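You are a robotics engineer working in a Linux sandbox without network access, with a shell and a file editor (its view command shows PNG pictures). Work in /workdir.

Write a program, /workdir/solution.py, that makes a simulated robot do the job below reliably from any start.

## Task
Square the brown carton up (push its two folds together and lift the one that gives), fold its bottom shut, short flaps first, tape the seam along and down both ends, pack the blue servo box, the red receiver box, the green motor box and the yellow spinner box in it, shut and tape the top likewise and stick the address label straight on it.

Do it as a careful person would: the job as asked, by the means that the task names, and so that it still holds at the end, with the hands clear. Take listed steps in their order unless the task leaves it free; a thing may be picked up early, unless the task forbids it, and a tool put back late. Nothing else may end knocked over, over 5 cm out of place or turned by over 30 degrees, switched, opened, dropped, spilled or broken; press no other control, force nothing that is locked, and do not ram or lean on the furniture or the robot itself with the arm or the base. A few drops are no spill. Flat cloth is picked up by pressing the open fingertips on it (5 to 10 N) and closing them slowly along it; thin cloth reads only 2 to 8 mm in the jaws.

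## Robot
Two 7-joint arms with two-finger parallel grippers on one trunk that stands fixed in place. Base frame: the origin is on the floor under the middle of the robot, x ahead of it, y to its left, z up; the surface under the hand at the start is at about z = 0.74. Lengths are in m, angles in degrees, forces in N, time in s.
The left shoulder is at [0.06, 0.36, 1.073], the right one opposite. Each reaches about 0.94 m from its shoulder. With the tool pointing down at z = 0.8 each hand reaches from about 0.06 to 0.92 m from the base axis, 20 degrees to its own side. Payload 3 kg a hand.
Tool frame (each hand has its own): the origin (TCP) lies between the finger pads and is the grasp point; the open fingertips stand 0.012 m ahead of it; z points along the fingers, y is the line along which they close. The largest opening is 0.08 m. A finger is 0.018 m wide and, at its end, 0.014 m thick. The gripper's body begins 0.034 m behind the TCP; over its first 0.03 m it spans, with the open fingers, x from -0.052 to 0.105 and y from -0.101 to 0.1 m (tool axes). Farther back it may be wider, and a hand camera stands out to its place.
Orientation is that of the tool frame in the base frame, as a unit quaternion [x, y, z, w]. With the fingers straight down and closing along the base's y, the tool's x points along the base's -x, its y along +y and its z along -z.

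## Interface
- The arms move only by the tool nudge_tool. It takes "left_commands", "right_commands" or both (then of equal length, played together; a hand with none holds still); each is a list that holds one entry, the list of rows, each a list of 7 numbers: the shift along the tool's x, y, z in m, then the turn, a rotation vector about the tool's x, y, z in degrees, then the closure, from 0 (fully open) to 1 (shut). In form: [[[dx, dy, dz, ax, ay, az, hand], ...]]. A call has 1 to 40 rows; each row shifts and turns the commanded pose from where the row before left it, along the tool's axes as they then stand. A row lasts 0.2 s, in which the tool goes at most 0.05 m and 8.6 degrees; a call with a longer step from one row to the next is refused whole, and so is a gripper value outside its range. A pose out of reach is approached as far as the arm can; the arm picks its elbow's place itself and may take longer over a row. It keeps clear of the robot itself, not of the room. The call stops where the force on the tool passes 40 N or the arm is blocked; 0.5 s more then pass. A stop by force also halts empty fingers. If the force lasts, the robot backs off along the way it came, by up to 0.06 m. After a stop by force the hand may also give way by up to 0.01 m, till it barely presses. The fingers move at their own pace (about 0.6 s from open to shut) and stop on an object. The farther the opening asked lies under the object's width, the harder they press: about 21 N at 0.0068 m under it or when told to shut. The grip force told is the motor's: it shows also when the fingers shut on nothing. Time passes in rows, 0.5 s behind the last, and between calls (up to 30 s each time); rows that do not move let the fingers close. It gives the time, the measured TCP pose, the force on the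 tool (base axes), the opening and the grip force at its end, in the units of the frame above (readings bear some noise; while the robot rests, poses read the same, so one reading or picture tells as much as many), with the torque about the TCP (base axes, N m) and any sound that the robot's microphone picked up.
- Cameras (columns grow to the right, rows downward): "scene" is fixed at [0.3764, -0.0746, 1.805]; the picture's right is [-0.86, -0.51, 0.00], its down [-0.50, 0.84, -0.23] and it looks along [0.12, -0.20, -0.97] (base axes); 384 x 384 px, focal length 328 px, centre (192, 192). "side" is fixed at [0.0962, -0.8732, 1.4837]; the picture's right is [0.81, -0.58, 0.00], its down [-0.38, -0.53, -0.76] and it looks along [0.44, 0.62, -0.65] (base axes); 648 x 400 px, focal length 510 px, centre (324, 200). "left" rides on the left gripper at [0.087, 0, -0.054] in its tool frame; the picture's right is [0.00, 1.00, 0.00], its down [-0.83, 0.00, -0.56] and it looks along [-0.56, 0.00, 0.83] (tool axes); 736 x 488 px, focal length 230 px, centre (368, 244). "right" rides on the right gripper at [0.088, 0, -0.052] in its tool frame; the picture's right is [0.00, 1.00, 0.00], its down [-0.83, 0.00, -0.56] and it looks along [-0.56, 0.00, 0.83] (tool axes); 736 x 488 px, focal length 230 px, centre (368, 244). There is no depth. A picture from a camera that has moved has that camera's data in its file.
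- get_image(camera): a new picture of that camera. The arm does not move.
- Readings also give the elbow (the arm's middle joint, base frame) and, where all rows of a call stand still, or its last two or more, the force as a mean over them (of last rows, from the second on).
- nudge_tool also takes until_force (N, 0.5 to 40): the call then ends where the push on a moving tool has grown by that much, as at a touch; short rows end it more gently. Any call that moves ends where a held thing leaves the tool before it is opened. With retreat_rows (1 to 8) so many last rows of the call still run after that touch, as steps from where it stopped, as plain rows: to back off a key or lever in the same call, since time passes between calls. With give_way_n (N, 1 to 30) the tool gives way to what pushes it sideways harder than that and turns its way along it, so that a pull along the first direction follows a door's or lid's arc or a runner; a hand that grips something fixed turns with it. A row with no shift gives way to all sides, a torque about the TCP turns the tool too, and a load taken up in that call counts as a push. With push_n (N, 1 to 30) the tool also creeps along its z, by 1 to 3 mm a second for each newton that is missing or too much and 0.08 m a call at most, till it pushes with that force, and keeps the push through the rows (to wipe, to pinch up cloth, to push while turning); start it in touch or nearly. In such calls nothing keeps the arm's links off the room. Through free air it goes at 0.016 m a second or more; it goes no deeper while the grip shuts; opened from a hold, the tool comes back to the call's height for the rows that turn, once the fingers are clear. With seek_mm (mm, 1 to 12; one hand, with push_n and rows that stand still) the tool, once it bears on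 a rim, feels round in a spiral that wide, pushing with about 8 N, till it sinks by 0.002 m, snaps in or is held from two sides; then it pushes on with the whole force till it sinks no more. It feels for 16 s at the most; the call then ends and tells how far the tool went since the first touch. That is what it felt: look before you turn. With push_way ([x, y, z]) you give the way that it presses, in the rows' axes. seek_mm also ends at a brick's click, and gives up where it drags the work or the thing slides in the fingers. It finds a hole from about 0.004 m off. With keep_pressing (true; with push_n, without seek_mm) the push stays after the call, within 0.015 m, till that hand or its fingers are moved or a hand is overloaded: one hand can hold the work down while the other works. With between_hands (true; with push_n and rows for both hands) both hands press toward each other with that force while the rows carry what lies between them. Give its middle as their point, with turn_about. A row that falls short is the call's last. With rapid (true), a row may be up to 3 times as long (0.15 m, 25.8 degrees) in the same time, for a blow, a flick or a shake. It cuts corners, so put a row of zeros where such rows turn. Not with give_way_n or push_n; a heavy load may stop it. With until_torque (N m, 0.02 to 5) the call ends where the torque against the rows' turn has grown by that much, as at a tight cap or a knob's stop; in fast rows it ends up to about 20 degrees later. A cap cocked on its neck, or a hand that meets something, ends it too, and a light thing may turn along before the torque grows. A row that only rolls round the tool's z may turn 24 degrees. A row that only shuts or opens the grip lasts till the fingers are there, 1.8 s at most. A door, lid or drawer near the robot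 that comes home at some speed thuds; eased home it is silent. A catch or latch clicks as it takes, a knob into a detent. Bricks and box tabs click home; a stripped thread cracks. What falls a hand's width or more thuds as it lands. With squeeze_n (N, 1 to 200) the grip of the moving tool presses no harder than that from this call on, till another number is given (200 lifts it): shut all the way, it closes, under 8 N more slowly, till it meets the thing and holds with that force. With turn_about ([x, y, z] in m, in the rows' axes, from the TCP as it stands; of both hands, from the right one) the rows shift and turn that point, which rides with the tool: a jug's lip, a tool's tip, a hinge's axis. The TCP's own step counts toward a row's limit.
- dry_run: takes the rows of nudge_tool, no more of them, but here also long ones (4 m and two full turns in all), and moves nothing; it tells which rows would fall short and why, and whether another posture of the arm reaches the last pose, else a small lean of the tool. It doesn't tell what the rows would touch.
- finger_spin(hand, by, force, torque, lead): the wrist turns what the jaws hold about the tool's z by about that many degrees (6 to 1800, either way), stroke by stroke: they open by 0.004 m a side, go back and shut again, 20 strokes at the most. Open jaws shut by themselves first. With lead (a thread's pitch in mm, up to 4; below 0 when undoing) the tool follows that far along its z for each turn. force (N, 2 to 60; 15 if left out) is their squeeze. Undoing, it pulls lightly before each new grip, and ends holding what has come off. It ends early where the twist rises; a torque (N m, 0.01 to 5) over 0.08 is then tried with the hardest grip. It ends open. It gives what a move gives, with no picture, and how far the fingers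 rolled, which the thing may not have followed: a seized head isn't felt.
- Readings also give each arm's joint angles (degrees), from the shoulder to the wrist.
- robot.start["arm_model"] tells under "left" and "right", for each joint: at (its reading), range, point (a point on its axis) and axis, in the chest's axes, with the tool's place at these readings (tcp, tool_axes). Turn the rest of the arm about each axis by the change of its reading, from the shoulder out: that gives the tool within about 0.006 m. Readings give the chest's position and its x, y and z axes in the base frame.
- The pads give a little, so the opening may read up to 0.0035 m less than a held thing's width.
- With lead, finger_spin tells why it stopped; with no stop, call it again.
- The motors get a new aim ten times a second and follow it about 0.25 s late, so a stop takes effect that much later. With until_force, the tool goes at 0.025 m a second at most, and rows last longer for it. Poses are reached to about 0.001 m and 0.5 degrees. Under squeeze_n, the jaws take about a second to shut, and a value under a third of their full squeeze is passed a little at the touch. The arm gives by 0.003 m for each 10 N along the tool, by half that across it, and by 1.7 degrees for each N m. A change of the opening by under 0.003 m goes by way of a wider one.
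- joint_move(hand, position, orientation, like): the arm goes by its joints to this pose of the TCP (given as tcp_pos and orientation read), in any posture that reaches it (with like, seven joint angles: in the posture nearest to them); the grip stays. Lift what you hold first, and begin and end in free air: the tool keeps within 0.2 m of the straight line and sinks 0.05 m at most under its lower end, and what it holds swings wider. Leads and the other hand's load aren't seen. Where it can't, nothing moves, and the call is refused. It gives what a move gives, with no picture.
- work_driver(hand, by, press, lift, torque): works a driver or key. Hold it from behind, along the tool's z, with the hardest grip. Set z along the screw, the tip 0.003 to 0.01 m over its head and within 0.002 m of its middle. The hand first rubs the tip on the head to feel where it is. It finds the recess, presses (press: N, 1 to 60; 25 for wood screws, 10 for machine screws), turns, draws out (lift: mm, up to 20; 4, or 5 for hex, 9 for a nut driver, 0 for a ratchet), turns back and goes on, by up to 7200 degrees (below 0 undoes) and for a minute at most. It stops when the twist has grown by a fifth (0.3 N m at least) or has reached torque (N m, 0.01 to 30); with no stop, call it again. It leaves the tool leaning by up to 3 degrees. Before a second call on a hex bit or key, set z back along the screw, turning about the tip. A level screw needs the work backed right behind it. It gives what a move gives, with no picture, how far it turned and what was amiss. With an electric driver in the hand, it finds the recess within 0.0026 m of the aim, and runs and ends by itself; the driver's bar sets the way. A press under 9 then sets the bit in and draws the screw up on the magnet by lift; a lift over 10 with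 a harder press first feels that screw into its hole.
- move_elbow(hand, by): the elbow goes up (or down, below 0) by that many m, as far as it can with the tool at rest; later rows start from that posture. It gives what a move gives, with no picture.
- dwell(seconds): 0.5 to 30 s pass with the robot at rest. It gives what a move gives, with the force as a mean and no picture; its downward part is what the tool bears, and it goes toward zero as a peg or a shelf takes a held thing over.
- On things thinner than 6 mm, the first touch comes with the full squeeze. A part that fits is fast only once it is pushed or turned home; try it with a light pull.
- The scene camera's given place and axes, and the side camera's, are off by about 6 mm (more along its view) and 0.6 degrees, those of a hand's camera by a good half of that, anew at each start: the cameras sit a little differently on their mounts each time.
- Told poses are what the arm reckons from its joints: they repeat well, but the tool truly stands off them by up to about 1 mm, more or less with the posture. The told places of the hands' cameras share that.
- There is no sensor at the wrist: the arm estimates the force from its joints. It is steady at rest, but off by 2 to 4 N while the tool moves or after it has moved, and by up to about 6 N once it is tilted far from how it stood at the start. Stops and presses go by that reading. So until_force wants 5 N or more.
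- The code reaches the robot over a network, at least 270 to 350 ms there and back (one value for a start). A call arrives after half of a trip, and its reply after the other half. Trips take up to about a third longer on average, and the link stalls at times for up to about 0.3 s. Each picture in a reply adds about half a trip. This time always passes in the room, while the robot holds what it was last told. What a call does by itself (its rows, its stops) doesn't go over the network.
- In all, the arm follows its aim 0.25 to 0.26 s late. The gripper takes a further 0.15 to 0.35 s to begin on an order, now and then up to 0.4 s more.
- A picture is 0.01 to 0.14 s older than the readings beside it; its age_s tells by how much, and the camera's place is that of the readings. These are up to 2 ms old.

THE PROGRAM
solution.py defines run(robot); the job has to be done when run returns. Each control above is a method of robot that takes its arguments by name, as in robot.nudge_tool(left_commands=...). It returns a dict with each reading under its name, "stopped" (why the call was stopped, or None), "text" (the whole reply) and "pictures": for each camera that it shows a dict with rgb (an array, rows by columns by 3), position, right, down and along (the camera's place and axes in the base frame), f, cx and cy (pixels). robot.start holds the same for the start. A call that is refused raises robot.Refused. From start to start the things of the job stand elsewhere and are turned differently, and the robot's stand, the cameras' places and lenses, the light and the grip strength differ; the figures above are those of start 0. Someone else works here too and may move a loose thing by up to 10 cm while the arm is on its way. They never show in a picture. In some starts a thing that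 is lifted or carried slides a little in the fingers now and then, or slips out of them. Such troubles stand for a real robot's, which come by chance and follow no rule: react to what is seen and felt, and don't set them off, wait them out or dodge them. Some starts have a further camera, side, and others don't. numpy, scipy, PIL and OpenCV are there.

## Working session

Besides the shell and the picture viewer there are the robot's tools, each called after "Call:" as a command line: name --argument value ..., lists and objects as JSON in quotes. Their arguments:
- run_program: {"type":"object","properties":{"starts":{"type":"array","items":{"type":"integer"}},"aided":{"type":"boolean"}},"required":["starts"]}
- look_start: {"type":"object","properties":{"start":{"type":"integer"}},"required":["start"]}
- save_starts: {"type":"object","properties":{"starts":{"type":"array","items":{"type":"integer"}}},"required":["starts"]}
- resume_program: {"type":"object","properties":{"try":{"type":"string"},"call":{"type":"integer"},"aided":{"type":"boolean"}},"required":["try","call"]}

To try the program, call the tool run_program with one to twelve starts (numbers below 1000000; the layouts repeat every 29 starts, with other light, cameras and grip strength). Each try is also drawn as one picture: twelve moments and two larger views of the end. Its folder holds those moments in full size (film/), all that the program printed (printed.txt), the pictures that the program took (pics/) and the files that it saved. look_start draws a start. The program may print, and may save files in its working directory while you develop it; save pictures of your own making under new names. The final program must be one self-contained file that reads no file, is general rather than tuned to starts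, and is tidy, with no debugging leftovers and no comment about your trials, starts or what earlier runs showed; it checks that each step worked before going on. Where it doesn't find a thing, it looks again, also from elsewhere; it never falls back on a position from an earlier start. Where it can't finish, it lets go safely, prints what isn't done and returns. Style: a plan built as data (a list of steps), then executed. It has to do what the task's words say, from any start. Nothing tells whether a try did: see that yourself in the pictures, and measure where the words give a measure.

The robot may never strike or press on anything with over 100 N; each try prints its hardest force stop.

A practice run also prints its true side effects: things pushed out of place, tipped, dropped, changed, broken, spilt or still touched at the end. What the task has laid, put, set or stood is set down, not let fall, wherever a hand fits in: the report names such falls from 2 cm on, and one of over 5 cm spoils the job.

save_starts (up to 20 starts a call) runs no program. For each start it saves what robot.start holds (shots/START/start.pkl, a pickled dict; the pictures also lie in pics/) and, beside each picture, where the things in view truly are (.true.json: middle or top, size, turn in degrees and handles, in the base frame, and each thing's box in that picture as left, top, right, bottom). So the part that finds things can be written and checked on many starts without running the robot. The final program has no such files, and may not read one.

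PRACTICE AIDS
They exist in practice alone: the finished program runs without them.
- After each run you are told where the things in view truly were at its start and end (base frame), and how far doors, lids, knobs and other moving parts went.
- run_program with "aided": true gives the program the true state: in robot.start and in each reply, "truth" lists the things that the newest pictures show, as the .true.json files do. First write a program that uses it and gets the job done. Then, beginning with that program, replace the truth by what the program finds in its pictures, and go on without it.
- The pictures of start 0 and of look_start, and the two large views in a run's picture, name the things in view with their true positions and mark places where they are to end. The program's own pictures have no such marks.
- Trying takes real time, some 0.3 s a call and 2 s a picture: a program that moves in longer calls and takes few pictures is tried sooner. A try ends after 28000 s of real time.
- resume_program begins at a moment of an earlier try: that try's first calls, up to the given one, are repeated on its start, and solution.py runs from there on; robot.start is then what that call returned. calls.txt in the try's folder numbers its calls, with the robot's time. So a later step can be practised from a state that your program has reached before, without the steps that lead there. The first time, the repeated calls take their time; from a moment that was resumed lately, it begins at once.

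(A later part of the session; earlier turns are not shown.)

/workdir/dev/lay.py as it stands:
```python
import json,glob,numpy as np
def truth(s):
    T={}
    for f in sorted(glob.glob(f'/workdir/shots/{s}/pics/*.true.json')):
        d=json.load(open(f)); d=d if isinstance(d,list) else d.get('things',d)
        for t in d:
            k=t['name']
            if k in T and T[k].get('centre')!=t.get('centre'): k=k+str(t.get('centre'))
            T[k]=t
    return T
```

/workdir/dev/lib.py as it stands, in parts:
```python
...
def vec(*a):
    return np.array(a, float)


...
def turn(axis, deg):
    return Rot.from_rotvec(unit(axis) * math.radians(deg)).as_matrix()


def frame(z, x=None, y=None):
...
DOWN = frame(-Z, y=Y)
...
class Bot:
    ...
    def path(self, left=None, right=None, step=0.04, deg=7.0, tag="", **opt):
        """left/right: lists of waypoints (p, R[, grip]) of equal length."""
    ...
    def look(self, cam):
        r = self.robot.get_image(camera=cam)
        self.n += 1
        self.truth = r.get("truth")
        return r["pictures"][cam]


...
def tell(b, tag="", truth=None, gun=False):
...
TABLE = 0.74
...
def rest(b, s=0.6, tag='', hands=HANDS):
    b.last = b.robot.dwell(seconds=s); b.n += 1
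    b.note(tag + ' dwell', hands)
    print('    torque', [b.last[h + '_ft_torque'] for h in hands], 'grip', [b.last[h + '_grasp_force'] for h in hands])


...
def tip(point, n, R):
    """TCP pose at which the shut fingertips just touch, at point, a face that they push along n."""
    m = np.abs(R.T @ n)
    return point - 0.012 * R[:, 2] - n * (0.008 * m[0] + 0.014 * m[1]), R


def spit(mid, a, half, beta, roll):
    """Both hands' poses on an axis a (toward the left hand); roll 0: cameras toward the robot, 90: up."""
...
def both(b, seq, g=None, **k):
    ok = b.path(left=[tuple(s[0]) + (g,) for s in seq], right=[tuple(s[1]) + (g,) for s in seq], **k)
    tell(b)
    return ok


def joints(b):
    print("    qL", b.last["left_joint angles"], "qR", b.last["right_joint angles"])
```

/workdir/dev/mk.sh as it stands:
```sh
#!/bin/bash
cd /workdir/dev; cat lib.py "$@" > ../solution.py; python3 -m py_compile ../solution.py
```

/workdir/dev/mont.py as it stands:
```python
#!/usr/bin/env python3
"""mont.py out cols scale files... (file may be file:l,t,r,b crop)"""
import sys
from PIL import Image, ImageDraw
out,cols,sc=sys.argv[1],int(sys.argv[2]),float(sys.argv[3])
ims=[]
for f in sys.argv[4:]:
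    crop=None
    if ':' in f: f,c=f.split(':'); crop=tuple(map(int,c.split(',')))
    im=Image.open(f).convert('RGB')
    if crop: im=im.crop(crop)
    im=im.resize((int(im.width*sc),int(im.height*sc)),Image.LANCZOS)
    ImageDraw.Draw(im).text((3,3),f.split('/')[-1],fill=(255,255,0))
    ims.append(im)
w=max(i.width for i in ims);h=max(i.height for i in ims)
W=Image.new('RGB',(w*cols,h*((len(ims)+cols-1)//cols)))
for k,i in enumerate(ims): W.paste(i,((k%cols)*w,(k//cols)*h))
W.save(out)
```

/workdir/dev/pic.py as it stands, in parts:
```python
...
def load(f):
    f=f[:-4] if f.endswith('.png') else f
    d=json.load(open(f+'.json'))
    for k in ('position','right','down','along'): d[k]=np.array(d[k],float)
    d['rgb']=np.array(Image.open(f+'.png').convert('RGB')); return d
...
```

View /workdir/runs/027_start10/film.png

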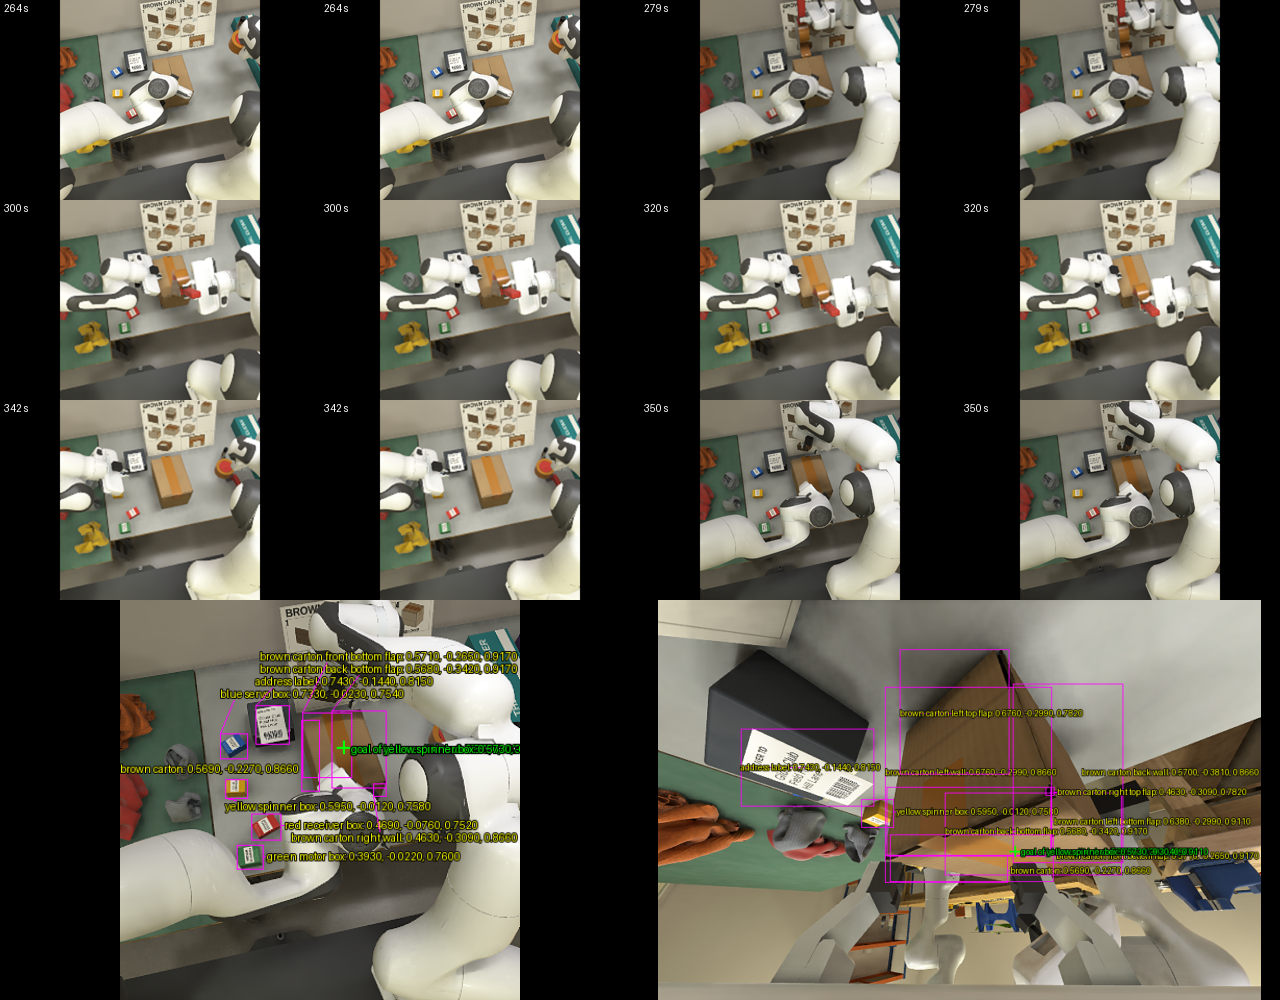

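```bash
cd /workdir; cat > dev/e12.py <<'E'

def run(robot):
    b = Bot(robot); tell(b)
    c=vec(0.5695,-0.304,0.866); a=turn(Z,3)@Y; H=0.0785
    m=c-Z*0.015
    pl,Rl=b.cmd['left']; pr,Rr=b.cmd['right']
    b.path(left=[(pl+vec(0,0.08,0.12),None,1)],right=[(pr+vec(0,-0.05,0.15),None,1)])
    b.path(left=[(vec(0.5,-0.05,1.08),DOWN)],right=[(vec(0.55,-0.5,1.08),DOWN)]); joints(b)
    both(b,[spit(m+Z*0.2,a,H+0.08,70,0),spit(m+Z*0.2,a,H+0.08,40,-45),spit(m+Z*0.15,a,H+0.04,35,-90)],g=1); joints(b)
    both(b,[spit(m,a,H+0.02,35,-90)]); joints(b)
    both(b,[spit(m,a,H+0.005,35,-90),spit(m,a,H-0.003,35,-90)],step=0.005)
    both(b,[spit(m+Z*0.03,a,H-0.003,35,-90),spit(m+Z*0.11,a,H-0.003,10,-90)],step=0.01,deg=3); joints(b)
    b.look('side')
    both(b,[spit(m+Z*0.11,a,H-0.003,10,r) for r in np.linspace(-90,0,15)[1:]]); joints(b)
    b.look('side')
    both(b,[spit(m+Z*0.11,a,H-0.003,10,r) for r in np.linspace(0,90,15)[1:]]); joints(b)
    b.look('side')
    e=vec(c[0]-0.01,c[1],TABLE+0.0527+0.015)
    both(b,[spit(e+Z*0.08,a,H-0.003,28,90),spit(e+Z*0.01,a,H-0.003,28,90)],step=0.01,deg=3)
    both(b,[spit(e,a,H-0.003,28,90)],step=0.004); joints(b)
    b.look('side')
    both(b,[spit(e,a,H+0.005,28,90),spit(e+Z*0.02,a,H+0.04,28,90),spit(e+Z*0.2,a,H+0.06,50,90)],step=0.01)
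    b.look('side'); tell(b,'',b.truth)
E
dev/mk.sh e12.py; python - <<'E'
import sys; sys.path.insert(0,'dev')
from lay import truth
for s in range(29):
    T=truth(s)
    def f(n):
        t=T.get(n)
        return '      ---       ' if not t else f"{t['centre'][0]:.2f},{t['centre'][1]:5.2f},{t['yaw']:5.0f}"
    print(f"{s:2d}",' | '.join(f(n) for n in ['brown carton','address label','red tape gun','blue servo box','red receiver box','green motor box','yellow spinner box']))
E
```

```text
 0 0.53,-0.31, -112 | 0.74,-0.13,  -69 |       ---        | 0.62, 0.01,  -11 | 0.42,-0.00,  -63 | 0.43,-0.12, -125 | 0.53,-0.02,  164
 1 0.54,-0.27,  -90 | 0.74,-0.14,  -90 |       ---        | 0.55,-0.08,  -88 | 0.75,-0.03,  109 | 0.64, 0.01,  -89 | 0.54, 0.01,  -60
 2 0.49,-0.36, -102 | 0.74,-0.17,  -93 |       ---        | 0.45,-0.04,  117 | 0.42,-0.16,  101 | 0.53,-0.15,  -72 | 0.64,-0.08, -167
 3 0.53,-0.41,  -81 | 0.76,-0.15, -104 |       ---        | 0.56,-0.12,  -90 | 0.47,-0.09,  -98 | 0.56,-0.22,  -92 | 0.68,-0.26,  176
 4       ---        | 0.77,-0.17,  -92 |       ---        | 0.67,-0.11,   22 | 0.48,-0.19, -135 | 0.59,-0.21,  124 | 0.55,-0.11,  -78
 5 0.65,-0.23, -104 | 0.88,-0.13,  -70 |       ---        | 0.59,-0.01,   16 | 0.51,-0.01, -116 | 0.74,-0.05,  -10 | 0.81,-0.29,  -15
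 6 0.46,-0.23,  -85 | 0.78,-0.12, -104 |       ---        | 0.72, 0.00,   53 | 0.42,-0.01, -119 | 0.55,-0.02,  125 | 0.67,-0.09, -110
 7 0.64,-0.26,  -90 | 0.83,-0.09,  -83 |       ---        | 0.53,-0.10, -178 | 0.52,-0.00, -108 | 0.65,-0.06, -146 | 0.76, 0.03,  168
 8 0.47,-0.35,  -86 | 0.76,-0.19,  -85 |       ---        | 0.62,-0.16,  106 | 0.45,-0.15, -100 | 0.52,-0.07,    0 | 0.65,-0.06,   86
 9 0.59,-0.30,  -82 | 0.80,-0.07,  -93 |       ---        | 0.51,-0.02, -107 | 0.67,-0.03,  -88 | 0.69,-0.12,  -50 | 0.76,-0.28,  151
10 0.54,-0.27,  -90 | 0.74,-0.14,  -90 | 0.58,-0.66,   10 | 0.73,-0.02, -156 | 0.47,-0.08, -161 | 0.39,-0.02,   -1 | 0.59,-0.01,  171
11 0.59,-0.38,  -92 | 0.80,-0.14, -100 |       ---        | 0.59,-0.17,  -84 | 0.50,-0.16,   11 | 0.68,-0.18,  129 | 0.71,-0.09,  -18
12 0.67,-0.37, -114 | 0.84,-0.20,  -62 |       ---        | 0.57,-0.09,   75 | 0.50,-0.12,    1 | 0.59,-0.18, -123 | 0.53,-0.27,   75
13 0.54,-0.27,  -77 | 0.70,-0.09, -120 |       ---        | 0.47,-0.10,   26 | 0.43,-0.01,   84 | 0.55,-0.09,    3 | 0.69, 0.02,  -78
14 0.56,-0.27,  -77 | 0.75,-0.13,  -92 |       ---        | 0.44,-0.10,  -88 | 0.42,-0.02,  176 | 0.55,-0.09,   64 | 0.58,-0.01,    1
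15 0.53,-0.31,  -68 | 0.77,-0.06, -110 | 0.57,-0.66,  -13 | 0.48,-0.07,  104 | 0.40, 0.03,   22 | 0.66,-0.07,  156 | 0.57,-0.01,   27
16 0.67,-0.28,  -92 | 0.80,-0.07,  -87 |       ---        | 0.59,-0.11, -112 | 0.70,-0.02, -179 | 0.60, 0.00,  -54 | 0.50,-0.13,   19
17 0.51,-0.36,  -63 | 0.75,-0.17,  -78 |       ---        | 0.44,-0.16,   12 | 0.43,-0.07,  -67 | 0.62,-0.14,   84 | 0.53,-0.08,  177
18 0.52,-0.26,  -68 | 0.75,-0.09,  -90 |       ---        | 0.60,-0.03, -173 | 0.41,-0.01,  -89 | 0.70, 0.02,   16 | 0.49,-0.04,  -47
19 0.70,-0.28, -100 | 0.87,-0.13,  -92 |       ---        | 0.70,-0.03, -161 | 0.52,-0.05,   58 | 0.79,-0.01,  -60 | 0.61,-0.07,  -83
20 0.55,-0.29,  -87 | 0.79,-0.14,  -90 |       ---        | 0.68,-0.10, -169 | 0.58,-0.14, -155 | 0.60,-0.04,  -35 | 0.72, 0.03, -121
21 0.50,-0.21, -104 | 0.76,-0.11,  -82 |       ---        | 0.64,-0.10,  -17 | 0.61, 0.01,  126 | 0.49,-0.03,   83 | 0.77, 0.01, -148
22 0.46,-0.25,  -83 | 0.74,-0.14,  -86 |       ---        | 0.54,-0.06,  167 | 0.43, 0.01,   91 | 0.69, 0.01, -169 | 0.80, 0.00,  -84
23 0.50,-0.30,  -79 | 0.74,-0.14,  -90 |       ---        | 0.43,-0.11, -172 | 0.60,-0.00, -130 | 0.55,-0.13,   85 | 0.64,-0.14,  -81
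24 0.56,-0.27,  -59 | 0.76,-0.14,  -88 |       ---        | 0.42,-0.13,   16 | 0.42,-0.04, -101 | 0.56,-0.05, -100 | 0.67,-0.05, -101
25 0.73,-0.26,  -77 | 0.88,-0.13,  -72 | 0.70,-0.70,   -2 | 0.56,-0.17,  -17 | 0.73,-0.08,   61 | 0.65,-0.10,  180 | 0.82, 0.01,  123
26 0.53,-0.31,  -86 | 0.65,-0.11,  -85 |       ---        | 0.59, 0.01,  124 | 0.54,-0.09,  -36 | 0.45,-0.12,  152 | 0.81,-0.05,  -94
27 0.51,-0.29,  -83 | 0.77,-0.12,  -97 |       ---        | 0.55,-0.11,  169 | 0.78, 0.01,    6 | 0.66,-0.07, -168 | 0.46,-0.04, -170
28 0.64,-0.27,  -90 | 0.84,-0.14,  -90 |       ---        | 0.77,-0.00,    7 | 0.51,-0.06,   -3 | 0.67,-0.01,   85 | 0.75,-0.09,   54
```

Call:
resume_program --try "027_start10" --call 99 --aided true

```text
start 10: the program ran to its end; ended at 389 s after 16 calls; force stops 0; side effects: none; picture: runs/028_start10/film.png
truly, at the start (base frame, m): brown carton middle [0.538, -0.269, 0.742], turned -90.0 degrees; blue servo box middle [0.733, -0.023, 0.754], turned -156.0 degrees; brown carton inside top [0.494, -0.269, 0.818], turned -90.0 degrees; red receiver box middle [0.469, -0.076, 0.752], turned -161.0 degrees; green motor box middle [0.393, -0.022, 0.76], turned -1.0 degrees; yellow spinner box middle [0.595, -0.012, 0.758], turned 171.0 degrees; address label middle [0.743, -0.144, 0.815], turned -90.0 degrees; brown carton back bottom flap middle [0.449, -0.419, 0.751], turned to 0.0 degrees (shut 90.0, open 0.0); brown carton back wall middle [0.538, -0.419, 0.751], turned to 178.0 degrees (shut 90.0, open 0.0); brown carton back top flap middle [0.627, -0.419, 0.751], turned to 0.0 degrees (shut 90.0, open 0.0); grey sock middle [0.705, 0.126, 0.771], its own corners (two of the hem, then the upper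 outer ends) [[0.659, 0.146, 0.743], [0.695, 0.106, 0.754], [0.713, 0.134, 0.741], [0.73, 0.181, 0.742]], the middle of its top edge [0.713, 0.139, 0.83], 22% lying open; red tape gun middle [0.582, -0.66, 0.769], turned 10.0 degrees; grey sock middle [0.561, 0.13, 0.769], its own corners (two of the hem, then the upper outer ends) [[0.535, 0.095, 0.745], [0.59, 0.147, 0.749], [0.548, 0.166, 0.75], [0.593, 0.171, 0.75]], the middle of its top edge [0.559, 0.091, 0.775], 21% lying open; brown carton front bottom flap middle [0.449, -0.269, 0.742], turned to 0.0 degrees (shut 90.0, open 0.0); brown carton left bottom flap middle [0.453, -0.239, 0.748], turned to 0.0 degrees (shut 90.0, open 0.0); brown carton left wall middle [0.538, -0.239, 0.748], turned to 2.0 degrees (shut 90.0, open 0.0)
truly, at the end (base frame, m): brown carton middle [0.55, -0.227, 0.792], turned 3.0 degrees; blue servo box middle [0.733, -0.023, 0.754], turned -156.0 degrees; brown carton inside top [0.555, -0.304, 0.748], turned 3.0 degrees; red receiver box middle [0.469, -0.076, 0.752], turned -161.0 degrees; green motor box middle [0.393, -0.022, 0.76], turned -1.0 degrees; yellow spinner box middle [0.595, -0.012, 0.758], turned 171.0 degrees; address label middle [0.743, -0.144, 0.815], turned -90.0 degrees; brown carton back top flap middle [0.566, -0.38, 0.881], turned to 0.9 degrees (shut 90.0, open 0.0); brown carton front top flap middle [0.55, -0.228, 0.881], turned to 1.0 degrees (shut 90.0, open 0.0); brown carton right top flap middle [0.665, -0.298, 0.877], turned to -0.0 degrees (shut 90.0, open 0.0); brown carton left top flap middle [0.451, -0.31, 0.877], turned to -0.0 degrees (shut 90.0, open 0.0); brown carton back wall middle [0.566, -0.38, 0.792], turned to 92.6 degrees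 (shut 90.0, open 0.0); brown carton right wall middle [0.665, -0.298, 0.792], turned to 87.4 degrees (shut 90.0, open 0.0); brown carton left wall middle [0.451, -0.31, 0.792], turned to 87.4 degrees (shut 90.0, open 0.0); brown carton back bottom flap middle [0.563, -0.342, 0.742], turned to 90.1 degrees (shut 90.0, open 0.0); brown carton front bottom flap middle [0.553, -0.266, 0.742], turned to 90.3 degrees (shut 90.0, open 0.0)
truly, parts that move: brown carton back bottom flap turns from 90 (shut) to 0 (open) degrees: 0 at the start, 0 to 90.4 on the way, 90.1 at the end; brown carton back wall turns from 90 (shut) to 0 (open) degrees: 178 at the start, 92.5 to 178 on the way, 92.6 at the end; brown carton back top flap turns from 90 (shut) to 0 (open) degrees: 0 at the start, 0 to 1 on the way, 0.9 at the end; brown carton front bottom flap turns from 90 (shut) to 0 (open) degrees: 0 at the start, 0 to 90.4 on the way, 90.3 at the end; brown carton left bottom flap turns from 90 (shut) to 0 (open) degrees: 0 at the start, 0 to 93.6 on the way, 91 at the end; brown carton left wall turns from 90 (shut) to 0 (open) degrees: 2 at the start, 2 to 87.5 on the way, 87.4 at the end; brown carton right bottom flap turns from 90 (shut) to 0 (open) degrees: 93 at the start, 90.2 to 93 on the way, 90.2 at the end; brown carton right wall turns from 90 (shut) to 0 (open) degrees: 87.4 at the start, 87.4 to 87.5 on the way, 87.4 at the end
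0.0
[2] t356 |L 499,-49,1080 e-1,1,-0 F-0,-0,1 w0.0 |R 551,-500,1079 e1,-0,-1 F2,1,-0 w0.0
    qL [35.7, 8.6, 7.7, 106.4, -1.3, 64.9, 43.8] qR [-27.7, -6.7, 11.4, 124.9, 1.8, 61.8, -17.4]
[3] t361 |L 562,-171,1008 e-1,0,0 F-6,-2,-0 w0.0 |R 578,-436,1008 e1,0,0 F1,0,1 w0.0
   T : C[0.569, -0.227, 0.866] y-177 t90 Bb=90 Bt=1 Bw=92 Fb=90 Ft=2 Lb=94 Lw=88 Rb=93 Rw=88 
    qL [8.5, 31.1, 41.2, 105.1, 61.5, 20.9, -101.9] qR [-35.6, 15.3, 11.8, 114.3, 44.4, 84.9, -135.0]
[4] t363 |L 562,-191,857 e-2,1,-1 F-4,-4,-0 w0.0 |R 576,-416,858 e0,1,-0 F2,1,2 w0.0
   T : C[0.569, -0.227, 0.866] y-177 t90 Bb=90 Bt=1 Bw=92 Fb=90 Ft=2 Lb=94 Lw=88 Rb=93 Rw=88 
    qL [11.4, 52.3, 42.7, 96.7, 68.2, 11.7, -121.0] qR [-35.5, 30.3, 15.1, 117.0, 44.9, 69.5, -144.0]
[5] t365 |L 564,-211,858 e-1,4,0 F-5,6,0 w0.0 |R 575,-397,858 e0,-3,0 F2,-7,0 w0.0
   T : C[0.57, -0.227, 0.866] y-177 t90 Bb=90 Bt=1 Bw=93 Fb=90 Ft=1 Lb=94 Lw=88 Rb=93 Rw=88 
[6] t368 |L 564,-212,962 e-0,3,-1 F-8,3,-3 w0.0 |R 575,-396,963 e1,-3,-0 F2,-6,-0 w0.0
   T : C[0.57, -0.227, 0.976] y-177 t90 Bb=90 Bt=1 Bw=93 Fb=90 Ft=1 Lb=94 Lw=87 Rb=93 Rw=87 
    qL [-4.9, 58.7, 63.0, 96.4, 88.4, 18.9, -149.7] qR [-42.9, 28.9, 19.0, 113.5, 55.4, 93.5, -142.5]
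[8] t372 |L 565,-212,962 e0,3,-1 F-7,4,-1 w0.0 |R 575,-396,963 e0,-2,-0 F2,-6,1 w0.0
   T : C[0.583, -0.226, 0.955] y145 t89 Bb=90 Bt=1 Bw=93 Fb=90 Ft=1 Lb=93 Lw=87 Rb=92 Rw=87 
    qL [-4.2, 57.4, 61.5, 96.5, 89.2, 20.3, -59.3] qR [-36.0, 28.3, 11.3, 113.1, 57.9, 96.4, -53.8]
[10] t376 |L 565,-212,962 e0,3,-1 F-6,3,-2 w0.0 |R 574,-396,963 e-0,-3,-0 F2,-5,1 w0.0
   T : C[0.562, -0.227, 0.943] y3 t90 Bb=90 Bt=1 Bw=93 Fb=90 Ft=1 Lb=92 Rb=90 Rt=-0 Rw=87 
    qL [-3.8, 57.0, 60.8, 96.4, 90.4, 20.9, 29.9] qR [-29.5, 27.8, 4.1, 113.1, 60.1, 98.5, 34.9]
[12] t381 |L 556,-211,823 e1,4,-1 F-6,4,1 w0.0 |R 564,-397,824 e0,-3,1 F0,-7,1 w0.0
   T : C[0.552, -0.228, 0.798] y3 t89 Bb=90 Bt=1 Bw=93 Fb=90 Ft=1 Lb=91 Lt=-0 Rb=90 Rt=-0 Rw=87 
[13] t382 |L 555,-211,815 e1,3,2 F-7,5,5 w0.0 |R 565,-397,815 e1,-3,2 F-0,-8,5 w0.0
   T : C[0.551, -0.228, 0.792] y3 t90 Bb=90 Bt=1 Bw=93 Fb=90 Ft=1 Lb=91 Lt=-0 Rb=90 Rt=-0 Rw=87 
    qL [9.2, 63.6, 48.3, 90.2, 79.6, 11.7, 39.0] qR [-23.6, 36.2, 2.3, 115.4, 54.9, 75.7, 27.0]
[15] t389 |L 551,-151,1016 e-0,1,-0 F-5,-3,-2 w0.0 |R 569,-456,1016 e1,0,-1 F2,1,-0 w0.0
   T : C[0.55, -0.227, 0.792] y3 t90 Bb=90 Bt=1 Bw=93 Fb=90 Ft=1 Lb=91 Lt=-0 Rb=90 Rt=-0 Rw=87 
   T : C[0.55, -0.227, 0.792] y3 t90 Bb=90 Bt=1 Bw=93 Fb=90 Ft=1 Lt=-0 Lw=87 Rb=90 Rt=-0 Rw=87
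```

```bash
cd /workdir; python dev/mont.py /tmp/m.png 3 0.8 runs/028_start10/pics/*_side.png; ls runs/028_start10/pics; cat runs/028_start10/calls.txt | tail -3; python - <<'E'
import pickle
s=pickle.load(open('shots/10/start.pkl','rb'))
print(s['arm_model']['left']['range'])
E
```

```text
138_side.json
138_side.png
146_side.json
146_side.png
148_side.json
148_side.png
150_side.json
150_side.png
154_side.json
154_side.png
156_side.json
156_side.png
113 382.6 s get_image
114 388.6 s nudge_tool
115 389.0 s get_image
[[-164.0, 164.0], [-99.0, 99.0], [-164.0, 164.0], [6.0, 174.0], [-164.0, 164.0], [-33.0, 179.0], [-209.0, 119.0]]
```

View /tmp/m.png

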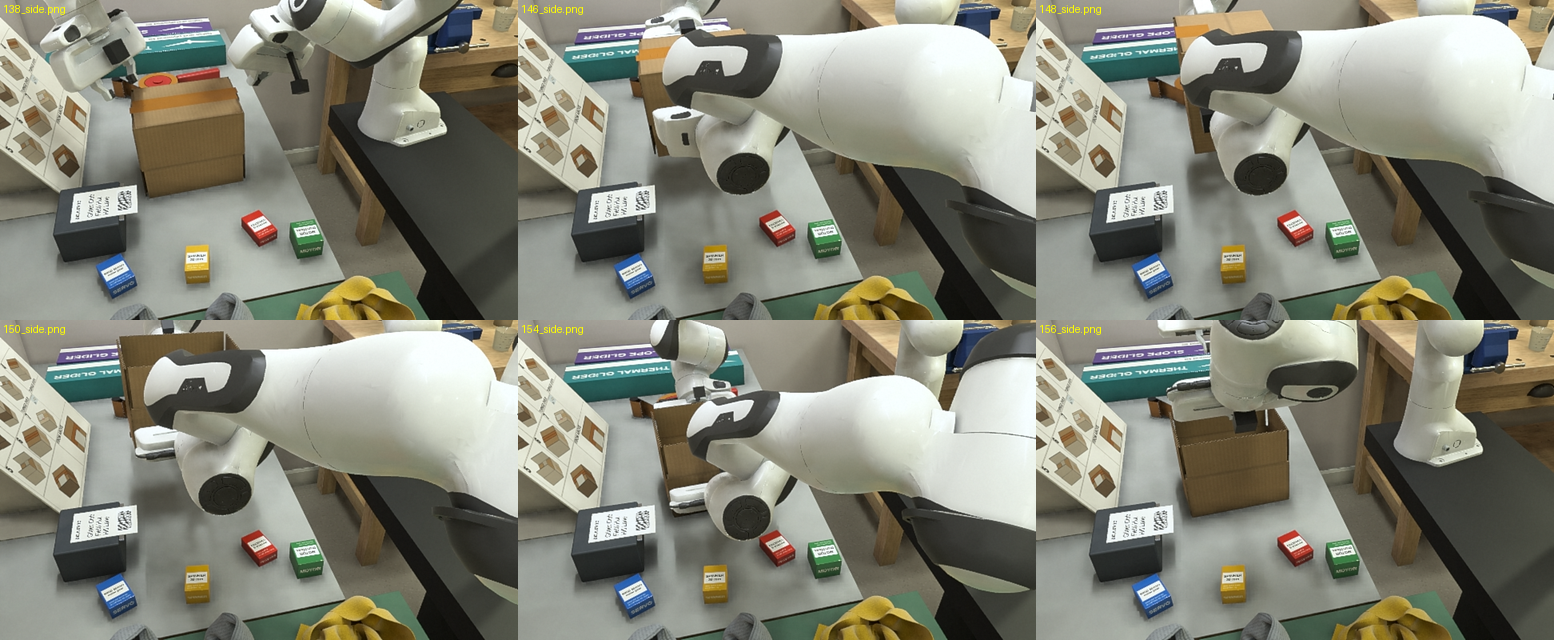

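```bash
cd /workdir; cat > dev/e13.py <<'E'

def run(robot):
    b = Bot(robot); tell(b)
    c=vec(0.558,-0.304,0.792); a=turn(Z,3)@Y; t=np.cross(a,Z)
    def press(phi,r,tilt=20,up=0.0,gap=0.0):
        out=[]
        for s in (1,-1):
            n=-s*a
            hinge=c+s*a*0.0765+Z*0.0505
            R=turn(np.cross(Z,n),-tilt)@frame(-Z,x=-n)
            f=math.radians(phi); d=Z*math.cos(f)+n*math.sin(f); o=-(Z*math.sin(f)-n*math.cos(f))
            out.append(tip(hinge+d*r+o*(0.002+gap)+Z*up,-o,R))
        return out
    both(b,[press(0,0.06,up=0.08,gap=0.004,tilt=25)],g=1); joints(b)
    both(b,[press(0,0.062,gap=0.004,tilt=25)],step=0.02)
    both(b,[press(p,0.06,tilt=25) for p in range(0,-61,-5)])
    both(b,[press(p,0.06,tilt=25) for p in range(-65,-91,-5)])
    both(b,[press(p,0.06,tilt=25) for p in range(-95,-111,-5)])
    b.look('side')
    both(b,[press(p,0.06,tilt=25) for p in range(-100,-29,10)]+[press(-30,0.06,up=0.1,tilt=25)])
    b.look('side'); tell(b,'',b.truth)
    b.path(right=[(vec(0.5,-0.6,1.1),DOWN)],left=[(vec(0.6,-0.05,1.05),DOWN)])
    def pick(p,yaw,h,bite):
        R=turn(Z,yaw)@DOWN; P=vec(p[0],p[1],TABLE+h-bite+0.012)
        b.path(left=[(P+Z*0.1,R,0),(P,R,0)],step=0.03); rest(b,hands=['left'])
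        b.path(left=[(P,R,1),(P+Z*0.05,R,1)],step=0.02); rest(b,hands=['left'])
        b.path(left=[(vec(p[0],p[1],1.02),R,1)])
    pick((0.733,-0.023),24,0.028,0.01)
    R=turn(Z,3)@DOWN; P=c+t*0.04
    b.path(left=[(vec(P[0],P[1],1.02),R),(vec(P[0],P[1],0.84),R)]); tell(b); joints(b)
    b.path(left=[(vec(P[0],P[1],0.79),R)],step=0.004,until_force=15); tell(b)
    b.look('side'); b.look('left')
    b.path(left=[(None,None,0.1),(vec(P[0],P[1],1.02),R)]); tell(b)
    pick((0.469,-0.076),19,0.024,0.01)
    P=c-t*0.02
    b.path(left=[(vec(P[0],P[1],1.02),R),(vec(P[0],P[1],0.89),R),(None,None,0),(vec(P[0],P[1],1.02),R)]); tell(b)
    b.look('left')
E
dev/mk.sh e13.py
```

```text
(no output)
```

Call:
resume_program --try "028_start10" --call 115 --aided true

```text
start 10: the program ran to its end; ended at 442 s after 26 calls; force stops 2, the hardest at 40 N; side effects: parcel receiver is still touched; picture: runs/029_start10/film.png
truly, at the start (base frame, m): brown carton middle [0.538, -0.269, 0.742], turned -90.0 degrees; blue servo box middle [0.733, -0.023, 0.754], turned -156.0 degrees; brown carton inside top [0.494, -0.269, 0.818], turned -90.0 degrees; red receiver box middle [0.469, -0.076, 0.752], turned -161.0 degrees; green motor box middle [0.393, -0.022, 0.76], turned -1.0 degrees; yellow spinner box middle [0.595, -0.012, 0.758], turned 171.0 degrees; address label middle [0.743, -0.144, 0.815], turned -90.0 degrees; brown carton back bottom flap middle [0.449, -0.419, 0.751], turned to 0.0 degrees (shut 90.0, open 0.0); brown carton back wall middle [0.538, -0.419, 0.751], turned to 178.0 degrees (shut 90.0, open 0.0); brown carton back top flap middle [0.627, -0.419, 0.751], turned to 0.0 degrees (shut 90.0, open 0.0); grey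 sock middle [0.705, 0.126, 0.771], its own corners (two of the hem, then the upper outer ends) [[0.659, 0.146, 0.743], [0.695, 0.106, 0.754], [0.713, 0.134, 0.741], [0.73, 0.181, 0.742]], the middle of its top edge [0.713, 0.139, 0.83], 22% lying open; red tape gun middle [0.582, -0.66, 0.769], turned 10.0 degrees; grey sock middle [0.561, 0.13, 0.769], its own corners (two of the hem, then the upper outer ends) [[0.535, 0.095, 0.745], [0.59, 0.147, 0.749], [0.548, 0.166, 0.75], [0.593, 0.171, 0.75]], the middle of its top edge [0.559, 0.091, 0.775], 21% lying open; brown carton front bottom flap middle [0.449, -0.269, 0.742], turned to 0.0 degrees (shut 90.0, open 0.0); brown carton left bottom flap middle [0.453, -0.239, 0.748], turned to 0.0 degrees (shut 90.0, open 0.0); brown carton left wall middle [0.538, -0.239, 0.748], turned to 2.0 degrees (shut 90.0, open 0.0)
truly, at the end (base frame, m): brown carton middle [0.529, -0.225, 0.792], turned 4.0 degrees; blue servo box middle [0.736, -0.025, 0.754], turned -156.0 degrees; brown carton inside top [0.535, -0.301, 0.748], turned 4.0 degrees; red receiver box middle [0.527, -0.277, 1.005], turned -175.0 degrees; green motor box middle [0.393, -0.022, 0.76], turned -1.0 degrees; yellow spinner box middle [0.595, -0.012, 0.758], turned 171.0 degrees; address label middle [0.743, -0.144, 0.815], turned -90.0 degrees; brown carton front top flap middle [0.529, -0.225, 0.881], turned to -0.1 degrees (shut 90.0, open 0.0); brown carton back top flap middle [0.547, -0.377, 0.881], turned to 0.9 degrees (shut 90.0, open 0.0); brown carton left top flap middle [0.431, -0.309, 0.877], turned to -0.0 degrees (shut 90.0, open 0.0); brown carton right top flap middle [0.644, -0.293, 0.877], turned to -0.0 degrees (shut 90.0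, open 0.0); brown carton back wall middle [0.547, -0.377, 0.792], turned to 92.6 degrees (shut 90.0, open 0.0); brown carton left wall middle [0.431, -0.309, 0.792], turned to 87.4 degrees (shut 90.0, open 0.0); brown carton right wall middle [0.644, -0.293, 0.792], turned to 87.4 degrees (shut 90.0, open 0.0); brown carton front bottom flap middle [0.532, -0.263, 0.742], turned to 90.3 degrees (shut 90.0, open 0.0); brown carton left bottom flap middle [0.469, -0.305, 0.746], turned to 90.9 degrees (shut 90.0, open 0.0)
truly, parts that move: brown carton back bottom flap turns from 90 (shut) to 0 (open) degrees: 0 at the start, 0 to 90.2 on the way, 90.1 at the end; brown carton back wall turns from 90 (shut) to 0 (open) degrees: 178 at the start, 92.5 to 178 on the way, 92.6 at the end; brown carton back top flap turns from 90 (shut) to 0 (open) degrees: 0 at the start, 0 to 1 on the way, 0.9 at the end; brown carton front bottom flap turns from 90 (shut) to 0 (open) degrees: 0 at the start, 0 to 90.4 on the way, 90.3 at the end; brown carton left bottom flap turns from 90 (shut) to 0 (open) degrees: 0 at the start, 0 to 93.5 on the way, 90.9 at the end; brown carton left wall turns from 90 (shut) to 0 (open) degrees: 2 at the start, 2 to 87.5 on the way, 87.4 at the end; brown carton right bottom flap turns from 90 (shut) to 0 (open) degrees: 92.8 at the start, 90.2 to 92.8 on the way, 90.2 at the end; brown carton right wall turns from 90 (shut) to 0 (open) degrees: 87.5 at the start, 87.4 to 87.5 on the way, 87.4 at the end
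: row 1 (row 1: joint 7 at its end (1 is at the shoulder); short by 0.008 m and 7.0 degrees)']
   T : C[0.55, -0.227, 0.792] y3 t90 Bb=90 Bt=1 Bw=93 Ft=1 Lb=91 Lt=-0 Lw=87 Rb=90 Rt=-0 Rw=87 
   T : C[0.55, -0.227, 0.792] y3 t90 Bb=90 Bt=1 Bw=93 Ft=1 Lb=91 Lt=-0 Lw=87 Rb=90 Rt=-0 Rw=87 
[9] t406 |L 599,-50,1050 e-1,0,0 F-1,-1,1 w0.0 |R 500,-600,1100 e0,-1,-0 F0,2,-2 w0.0
[10] t409 |L 733,-24,799 e0,-1,29 F1,1,2 w80.0 STOP stopped in row 12 (left hand): the force on the tool passed its limit at 40 N (the readings are from after the
[11] dwell t411 |L 733,-24,799 e0,0,1 F1,1,0 w80.0
    torque [[0.04, -0.01, 0.03]] grip [0.1]
[12] t412 |L 733,-23,781 e-0,-0,-39 F-2,0,1 w25.8 STOP stopped in row 3 (left hand): the force on the tool passed its limit at 40 N (the readings are from after the 
[13] dwell t413 |L 732,-23,781 e-0,0,0 F-2,0,0 w49.0
    torque [[0.09, -0.13, 0.07]] grip [0.0]
[14] t415 |L 733,-24,1020 e-0,-1,0 F-0,-1,1 w0.0
[15] t418 |L 680,-129,1020 e82,173,180 F-2,0,1 w0.0
   SHORT ['left hand out of reach, approached as far as the arm can: row 4 (row 4: the arm is stretched; short by 0.037 m and 2.0 degrees)']
   T : C[0.55, -0.227, 0.792] y3 t90 Bt=1 Fb=90 Ft=1 Lt=-0 Rb=90 Rt=-0 Rw=87 
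    qL [49.6, 67.7, -46.5, 25.8, 42.2, 93.9, 47.1] qR [74.8, 27.9, -112.0, 123.0, 27.0, 70.8, -49.3]
[16] t424 |L 651,-184,942 e12,32,39 F-2,-1,-0 w0.0
   SHORT ['left hand out of reach, approached as far as the arm can: row 26 (row 26: the arm is stretched; short by 0.005 m and 0.0 degrees)']
   T : C[0.55, -0.227, 0.792] y3 t90 Bb=90 Bt=1 Bw=93 Fb=90 Ft=1 Lt=-0 Rb=90 Rt=-0 Rw=87 
[19] t428 |L 648,-188,944 e50,114,-76 F-1,-1,0 w72.2
   SHORT ['left hand out of reach, approached as far as the arm can: row 2 (row 2: the arm is stretched; short by 0.033 m and 2.0 degrees)']
   T : C[0.55, -0.227, 0.792] y3 t90 Bt=1 Bw=93 Fb=90 Ft=1 Lt=-0 Rb=90 Rt=-0 Rw=87 
[20] t432 |L 470,-75,766 e1,1,0 F0,-0,2 w80.0
[21] dwell t433 |L 470,-75,766 e1,1,-0 F0,-1,2 w80.0
    torque [[0.15, -0.04, 0.13]] grip [0.0]
[22] t435 |L 470,-76,816 e1,0,-0 F-2,0,0 w62.9
[23] dwell t436 |L 470,-76,816 e1,0,-0 F-2,-0,1 w62.9
    torque [[0.14, -0.12, 0.0]] grip [33.1]
[24] t438 |L 469,-76,1020 e-0,0,-0 F-1,-1,-1 w62.9
[25] t441 |L 528,-277,1019 e-10,28,-1 F-1,0,0 w62.9
   SHORT ['left hand out of reach, approached as far as the arm can: row 6 (row 6: the arm is stretched; short by 0.03 m and 2.0 degrees)']
   T : C[0.529, -0.225, 0.792] y4 t90 Bt=1 Bw=93 Fb=90 Ft=-0 Lb=91 Lt=-0 Lw=87 Rt=-0 Rw=87
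```

```bash
cd /workdir; head -30 runs/029_start10/printed.txt | cut -c1-260; python dev/mont.py /tmp/m.png 3 0.7 runs/029_start10/pics/*.png; ls runs/029_start10/pics
```

```text
   T : C[0.55, -0.227, 0.792] y3 t90 Bb=90 Bt=1 Bw=93 Fb=90 Ft=1 Lt=-0 Lw=87 Rb=90 Rt=-0 Rw=87 
[1] t394 |L 551,-166,1013 e-3,70,20 F-4,-2,-1 w0.0 |R 567,-440,1012 e5,-68,19 F1,1,0 w0.0
   SHORT ['left hand out of reach, approached as far as the arm can: row 5 (row 5: joint 7 at its end (1 is at the shoulder); short by 0.002 m and 3.0 degrees)']
   T : C[0.55, -0.227, 0.792] y3 t90 Bb=90 Bt=1 Bw=93 Fb=90 Ft=1 Lt=-0 Lw=87 Rb=90 Rt=-0 Rw=87 
    qL [96.6, 41.1, -64.0, 102.7, 86.0, 52.7, 118.8] qR [54.7, 41.3, -89.2, 119.6, 69.0, 99.9, 64.9]
[2] t395 |L 551,-166,1013 e-3,70,97 F-4,-2,-1 w0.0 |R 567,-437,1007 e5,-64,92 F1,-0,1 w0.0
   SHORT ['left hand out of reach, approached as far as the arm can: row 1 (row 1: joint 7 at its end (1 is at the shoulder); short by 0.005 m and 7.0 degrees)']
   T : C[0.55, -0.227, 0.792] y3 t90 Bb=90 Bt=1 Bw=93 Fb=90 Ft=1 Lt=-0 Lw=87 Rb=90 Rt=-0 Rw=87 
[3] t396 |L 551,-166,1013 e0,9,122 F-5,-2,-1 w0.0 |R 567,-434,1003 e2,-1,112 F1,-0,-1 w0.0
   SHORT ['left hand out of reach, approached as far as the arm can: row 1 (row 1: joint 7 at its end (1 is at the shoulder); short by 0.005 m and 7.0 degrees)']
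   T : C[0.55, -0.227, 0.792] y3 t90 Bb=90 Bt=1 Bw=93 Fb=90 Ft=1 Lt=-0 Lw=87 Rb=90 Rt=-0 Rw=87 
[4] t397 |L 551,-166,1013 e1,-3,154 F-5,-1,-1 w0.0 |R 567,-434,998 e1,11,140 F1,0,2 w0.0
   SHORT ['left hand out of reach, approached as far as the arm can: row 1 (row 1: joint 7 at its end (1 is at the shoulder); short by 0.006 m and 7.0 degrees)']
   T : C[0.55, -0.227, 0.792] y3 t90 Bb=90 Bt=1 Bw=93 Fb=90 Ft=1 Lt=-0 Lw=87 Rb=90 Rt=-0 Rw=87 
[5] t398 |L 551,-166,1013 e0,-1,177 F-5,-1,-2 w0.0 |R 566,-435,991 e1,7,156 F1,1,2 w0.0
   SHORT ['left hand out of reach, approached as far as the arm can: row 1 (row 1: joint 7 at its end (1 is at the shoulder); short by 0.007 m and 7.0 degrees)']
   T : C[0.55, -0.227, 0.792] y3 t90 Bb=90 Bt=1 Bw=93 Ft=1 Lb=91 Lt=-0 Lw=87 Rb=90 Rt=-0 Rw=87 
[7] t400 |L 551,-166,1013 e-1,35,2 F-4,-1,-1 w0.0 |R 566,-435,985 e3,-28,-25 F1,0,1 w0.0
   SHORT ['left hand out of reach, approached as far as the arm can: row 1 (row 1: joint 7 at its end (1 is at the shoulder); short by 0.008 m and 7.0 degrees)']
   T : C[0.55, -0.227, 0.792] y3 t90 Bb=90 Bt=1 Bw=93 Ft=1 Lb=91 Lt=-0 Lw=87 Rb=90 Rt=-0 Rw=87 
   T : C[0.55, -0.227, 0.792] y3 t90 Bb=90 Bt=1 Bw=93 Ft=1 Lb=91 Lt=-0 Lw=87 Rb=90 Rt=-0 Rw=87 
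[9] t406 |L 599,-50,1050 e-1,0,0 F-1,-1,1 w0.0 |R 500,-600,1100 e0,-1,-0 F0,2,-2 w0.0
[10] t409 |L 733,-24,799 e0,-1,29 F1,1,2 w80.0 STOP stopped in row 12 (left hand): the force on the tool passed its limit at 40 N (the readings are from after the
[11] dwell t411 |L 733,-24,799 e0,0,1 F1,1,0 w80.0
    torque [[0.04, -0.01, 0.03]] grip [0.1]
[12] t412 |L 733,-23,781 e-0,-0,-39 F-2,0,1 w25.8 STOP stopped in row 3 (left hand): the force on the tool passed its limit at 40 N (the readings are from after the 
[13] dwell t413 |L 732,-23,781 e-0,0,0 F-2,0,0 w49.0
    torque [[0.09, -0.13, 0.07]] grip [0.0]
[14] t415 |L 733,-24,1020 e-0,-1,0 F-0,-1,1 w0.0
[15] t418 |L 680,-129,1020 e82,173,180 F-2,0,1 w0.0
158_side.json
158_side.png
164_side.json
164_side.png
166_side.json
166_side.png
176_side.json
176_side.png
177_left.json
177_left.png
186_left.json
186_left.png
```

View /tmp/m.png

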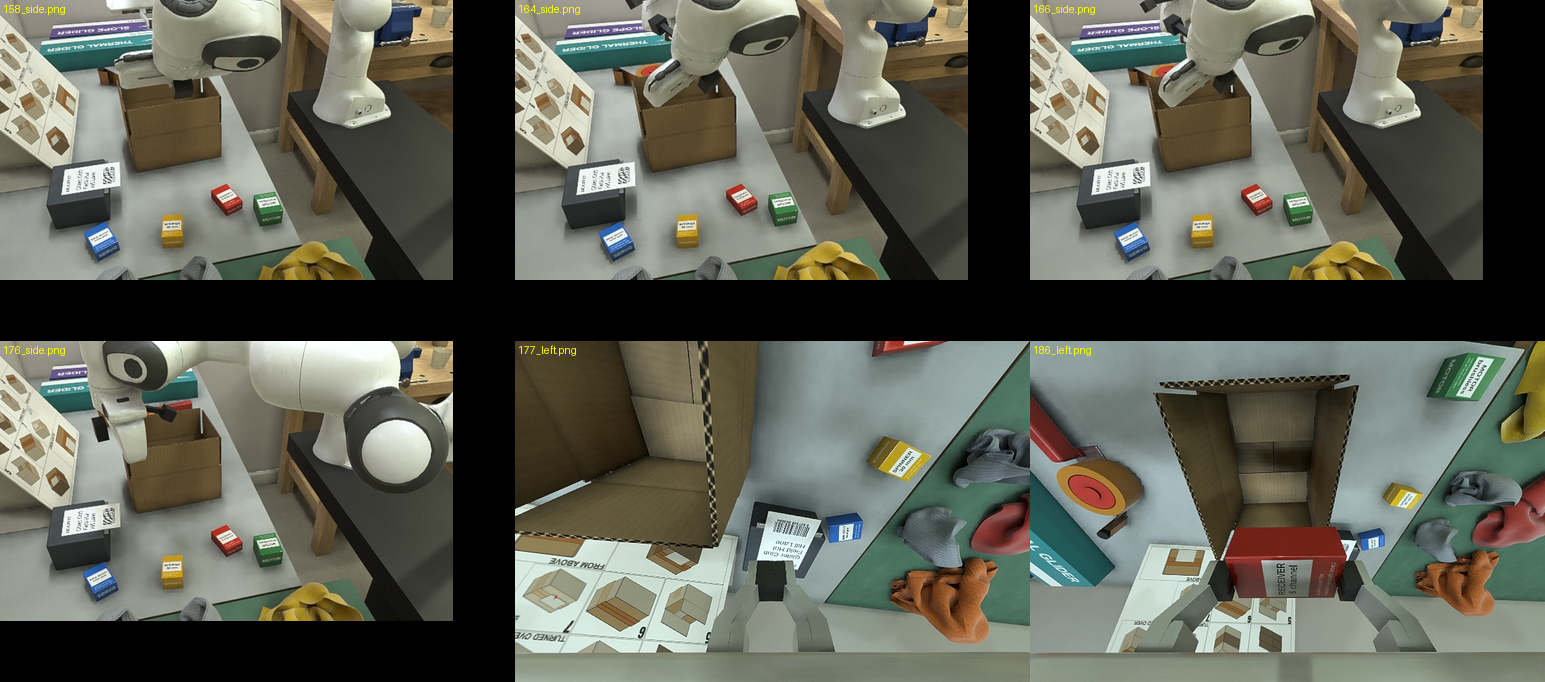

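```bash
cd /workdir; cat > dev/e13.py <<'E'

def run(robot):
    b = Bot(robot); tell(b)
    c=vec(0.558,-0.304,0.792); a=turn(Z,3)@Y; t=np.cross(a,Z)
    def press(phi,r,tilt=20,up=0.0,gap=0.0):
        out=[]
        for s in (1,-1):
            n=-s*a
            hinge=c+s*a*0.0765+Z*0.0505
            R=turn(np.cross(Z,n),-tilt)@frame(-Z,x=-n)
            f=math.radians(phi); d=Z*math.cos(f)+n*math.sin(f); o=-(Z*math.sin(f)-n*math.cos(f))
            out.append(tip(hinge+d*r+o*(0.002+gap)+Z*up,-o,R))
        return out
    b.path(left=[(vec(0.5,-0.05,1.08),DOWN)],right=[(vec(0.55,-0.5,1.08),DOWN)]); joints(b)
    if not both(b,[press(0,0.06,up=0.08,gap=0.004,tilt=25)],g=1): return
    joints(b)
    if not both(b,[press(0,0.062,gap=0.004,tilt=25)],step=0.02): return
    if both(b,[press(p,0.06,tilt=25) for p in range(0,-61,-5)]) and both(b,[press(p,0.06,tilt=25) for p in range(-65,-91,-5)]):
        both(b,[press(p,0.06,tilt=25) for p in range(-95,-111,-5)])
    b.look('side')
    both(b,[press(-30,0.06,up=0.1,tilt=25)])
    b.look('side'); tell(b,'',b.truth)
    b.path(right=[(vec(0.5,-0.45,1.05),DOWN)],left=[(vec(0.4,0.3,1.1),DOWN)])
    def pick(p,yaw,h,bite):
        R=turn(Z,yaw)@DOWN; P=vec(p[0],p[1],TABLE+h-bite+0.012)
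        b.path(right=[(vec(p[0],p[1],1.02),R,0),(P+Z*0.1,R,0),(P,R,0)],step=0.03); rest(b,hands=['right'])
        b.path(right=[(P,R,1),(P,R,1),(P+Z*0.05,R,1)],step=0.02); rest(b,hands=['right'])
        b.path(right=[(vec(p[0],p[1],1.02),R,1)])
    pick((0.595,-0.012),-9,0.036,0.01)
    R=turn(Z,3)@DOWN; P=c+t*0.04
    b.path(right=[(vec(P[0],P[1],1.02),R),(vec(P[0],P[1],0.84),R)]); tell(b); joints(b)
    b.path(right=[(vec(P[0],P[1],0.79),R)],step=0.004,until_force=15); tell(b)
    b.look('side'); b.look('right')
    b.path(right=[(None,None,0.1),(None,None,0.1),(vec(P[0],P[1],1.02),R)]); tell(b)
    pick((0.469,-0.076),19,0.024,0.01)
    P=c-t*0.02
    b.path(right=[(vec(P[0],P[1],1.02),R),(vec(P[0],P[1],0.89),R),(None,None,0),(None,None,0),(vec(P[0],P[1],1.02),R)]); tell(b)
    b.look('right')
E
dev/mk.sh e13.py
```

```text
(no output)
```

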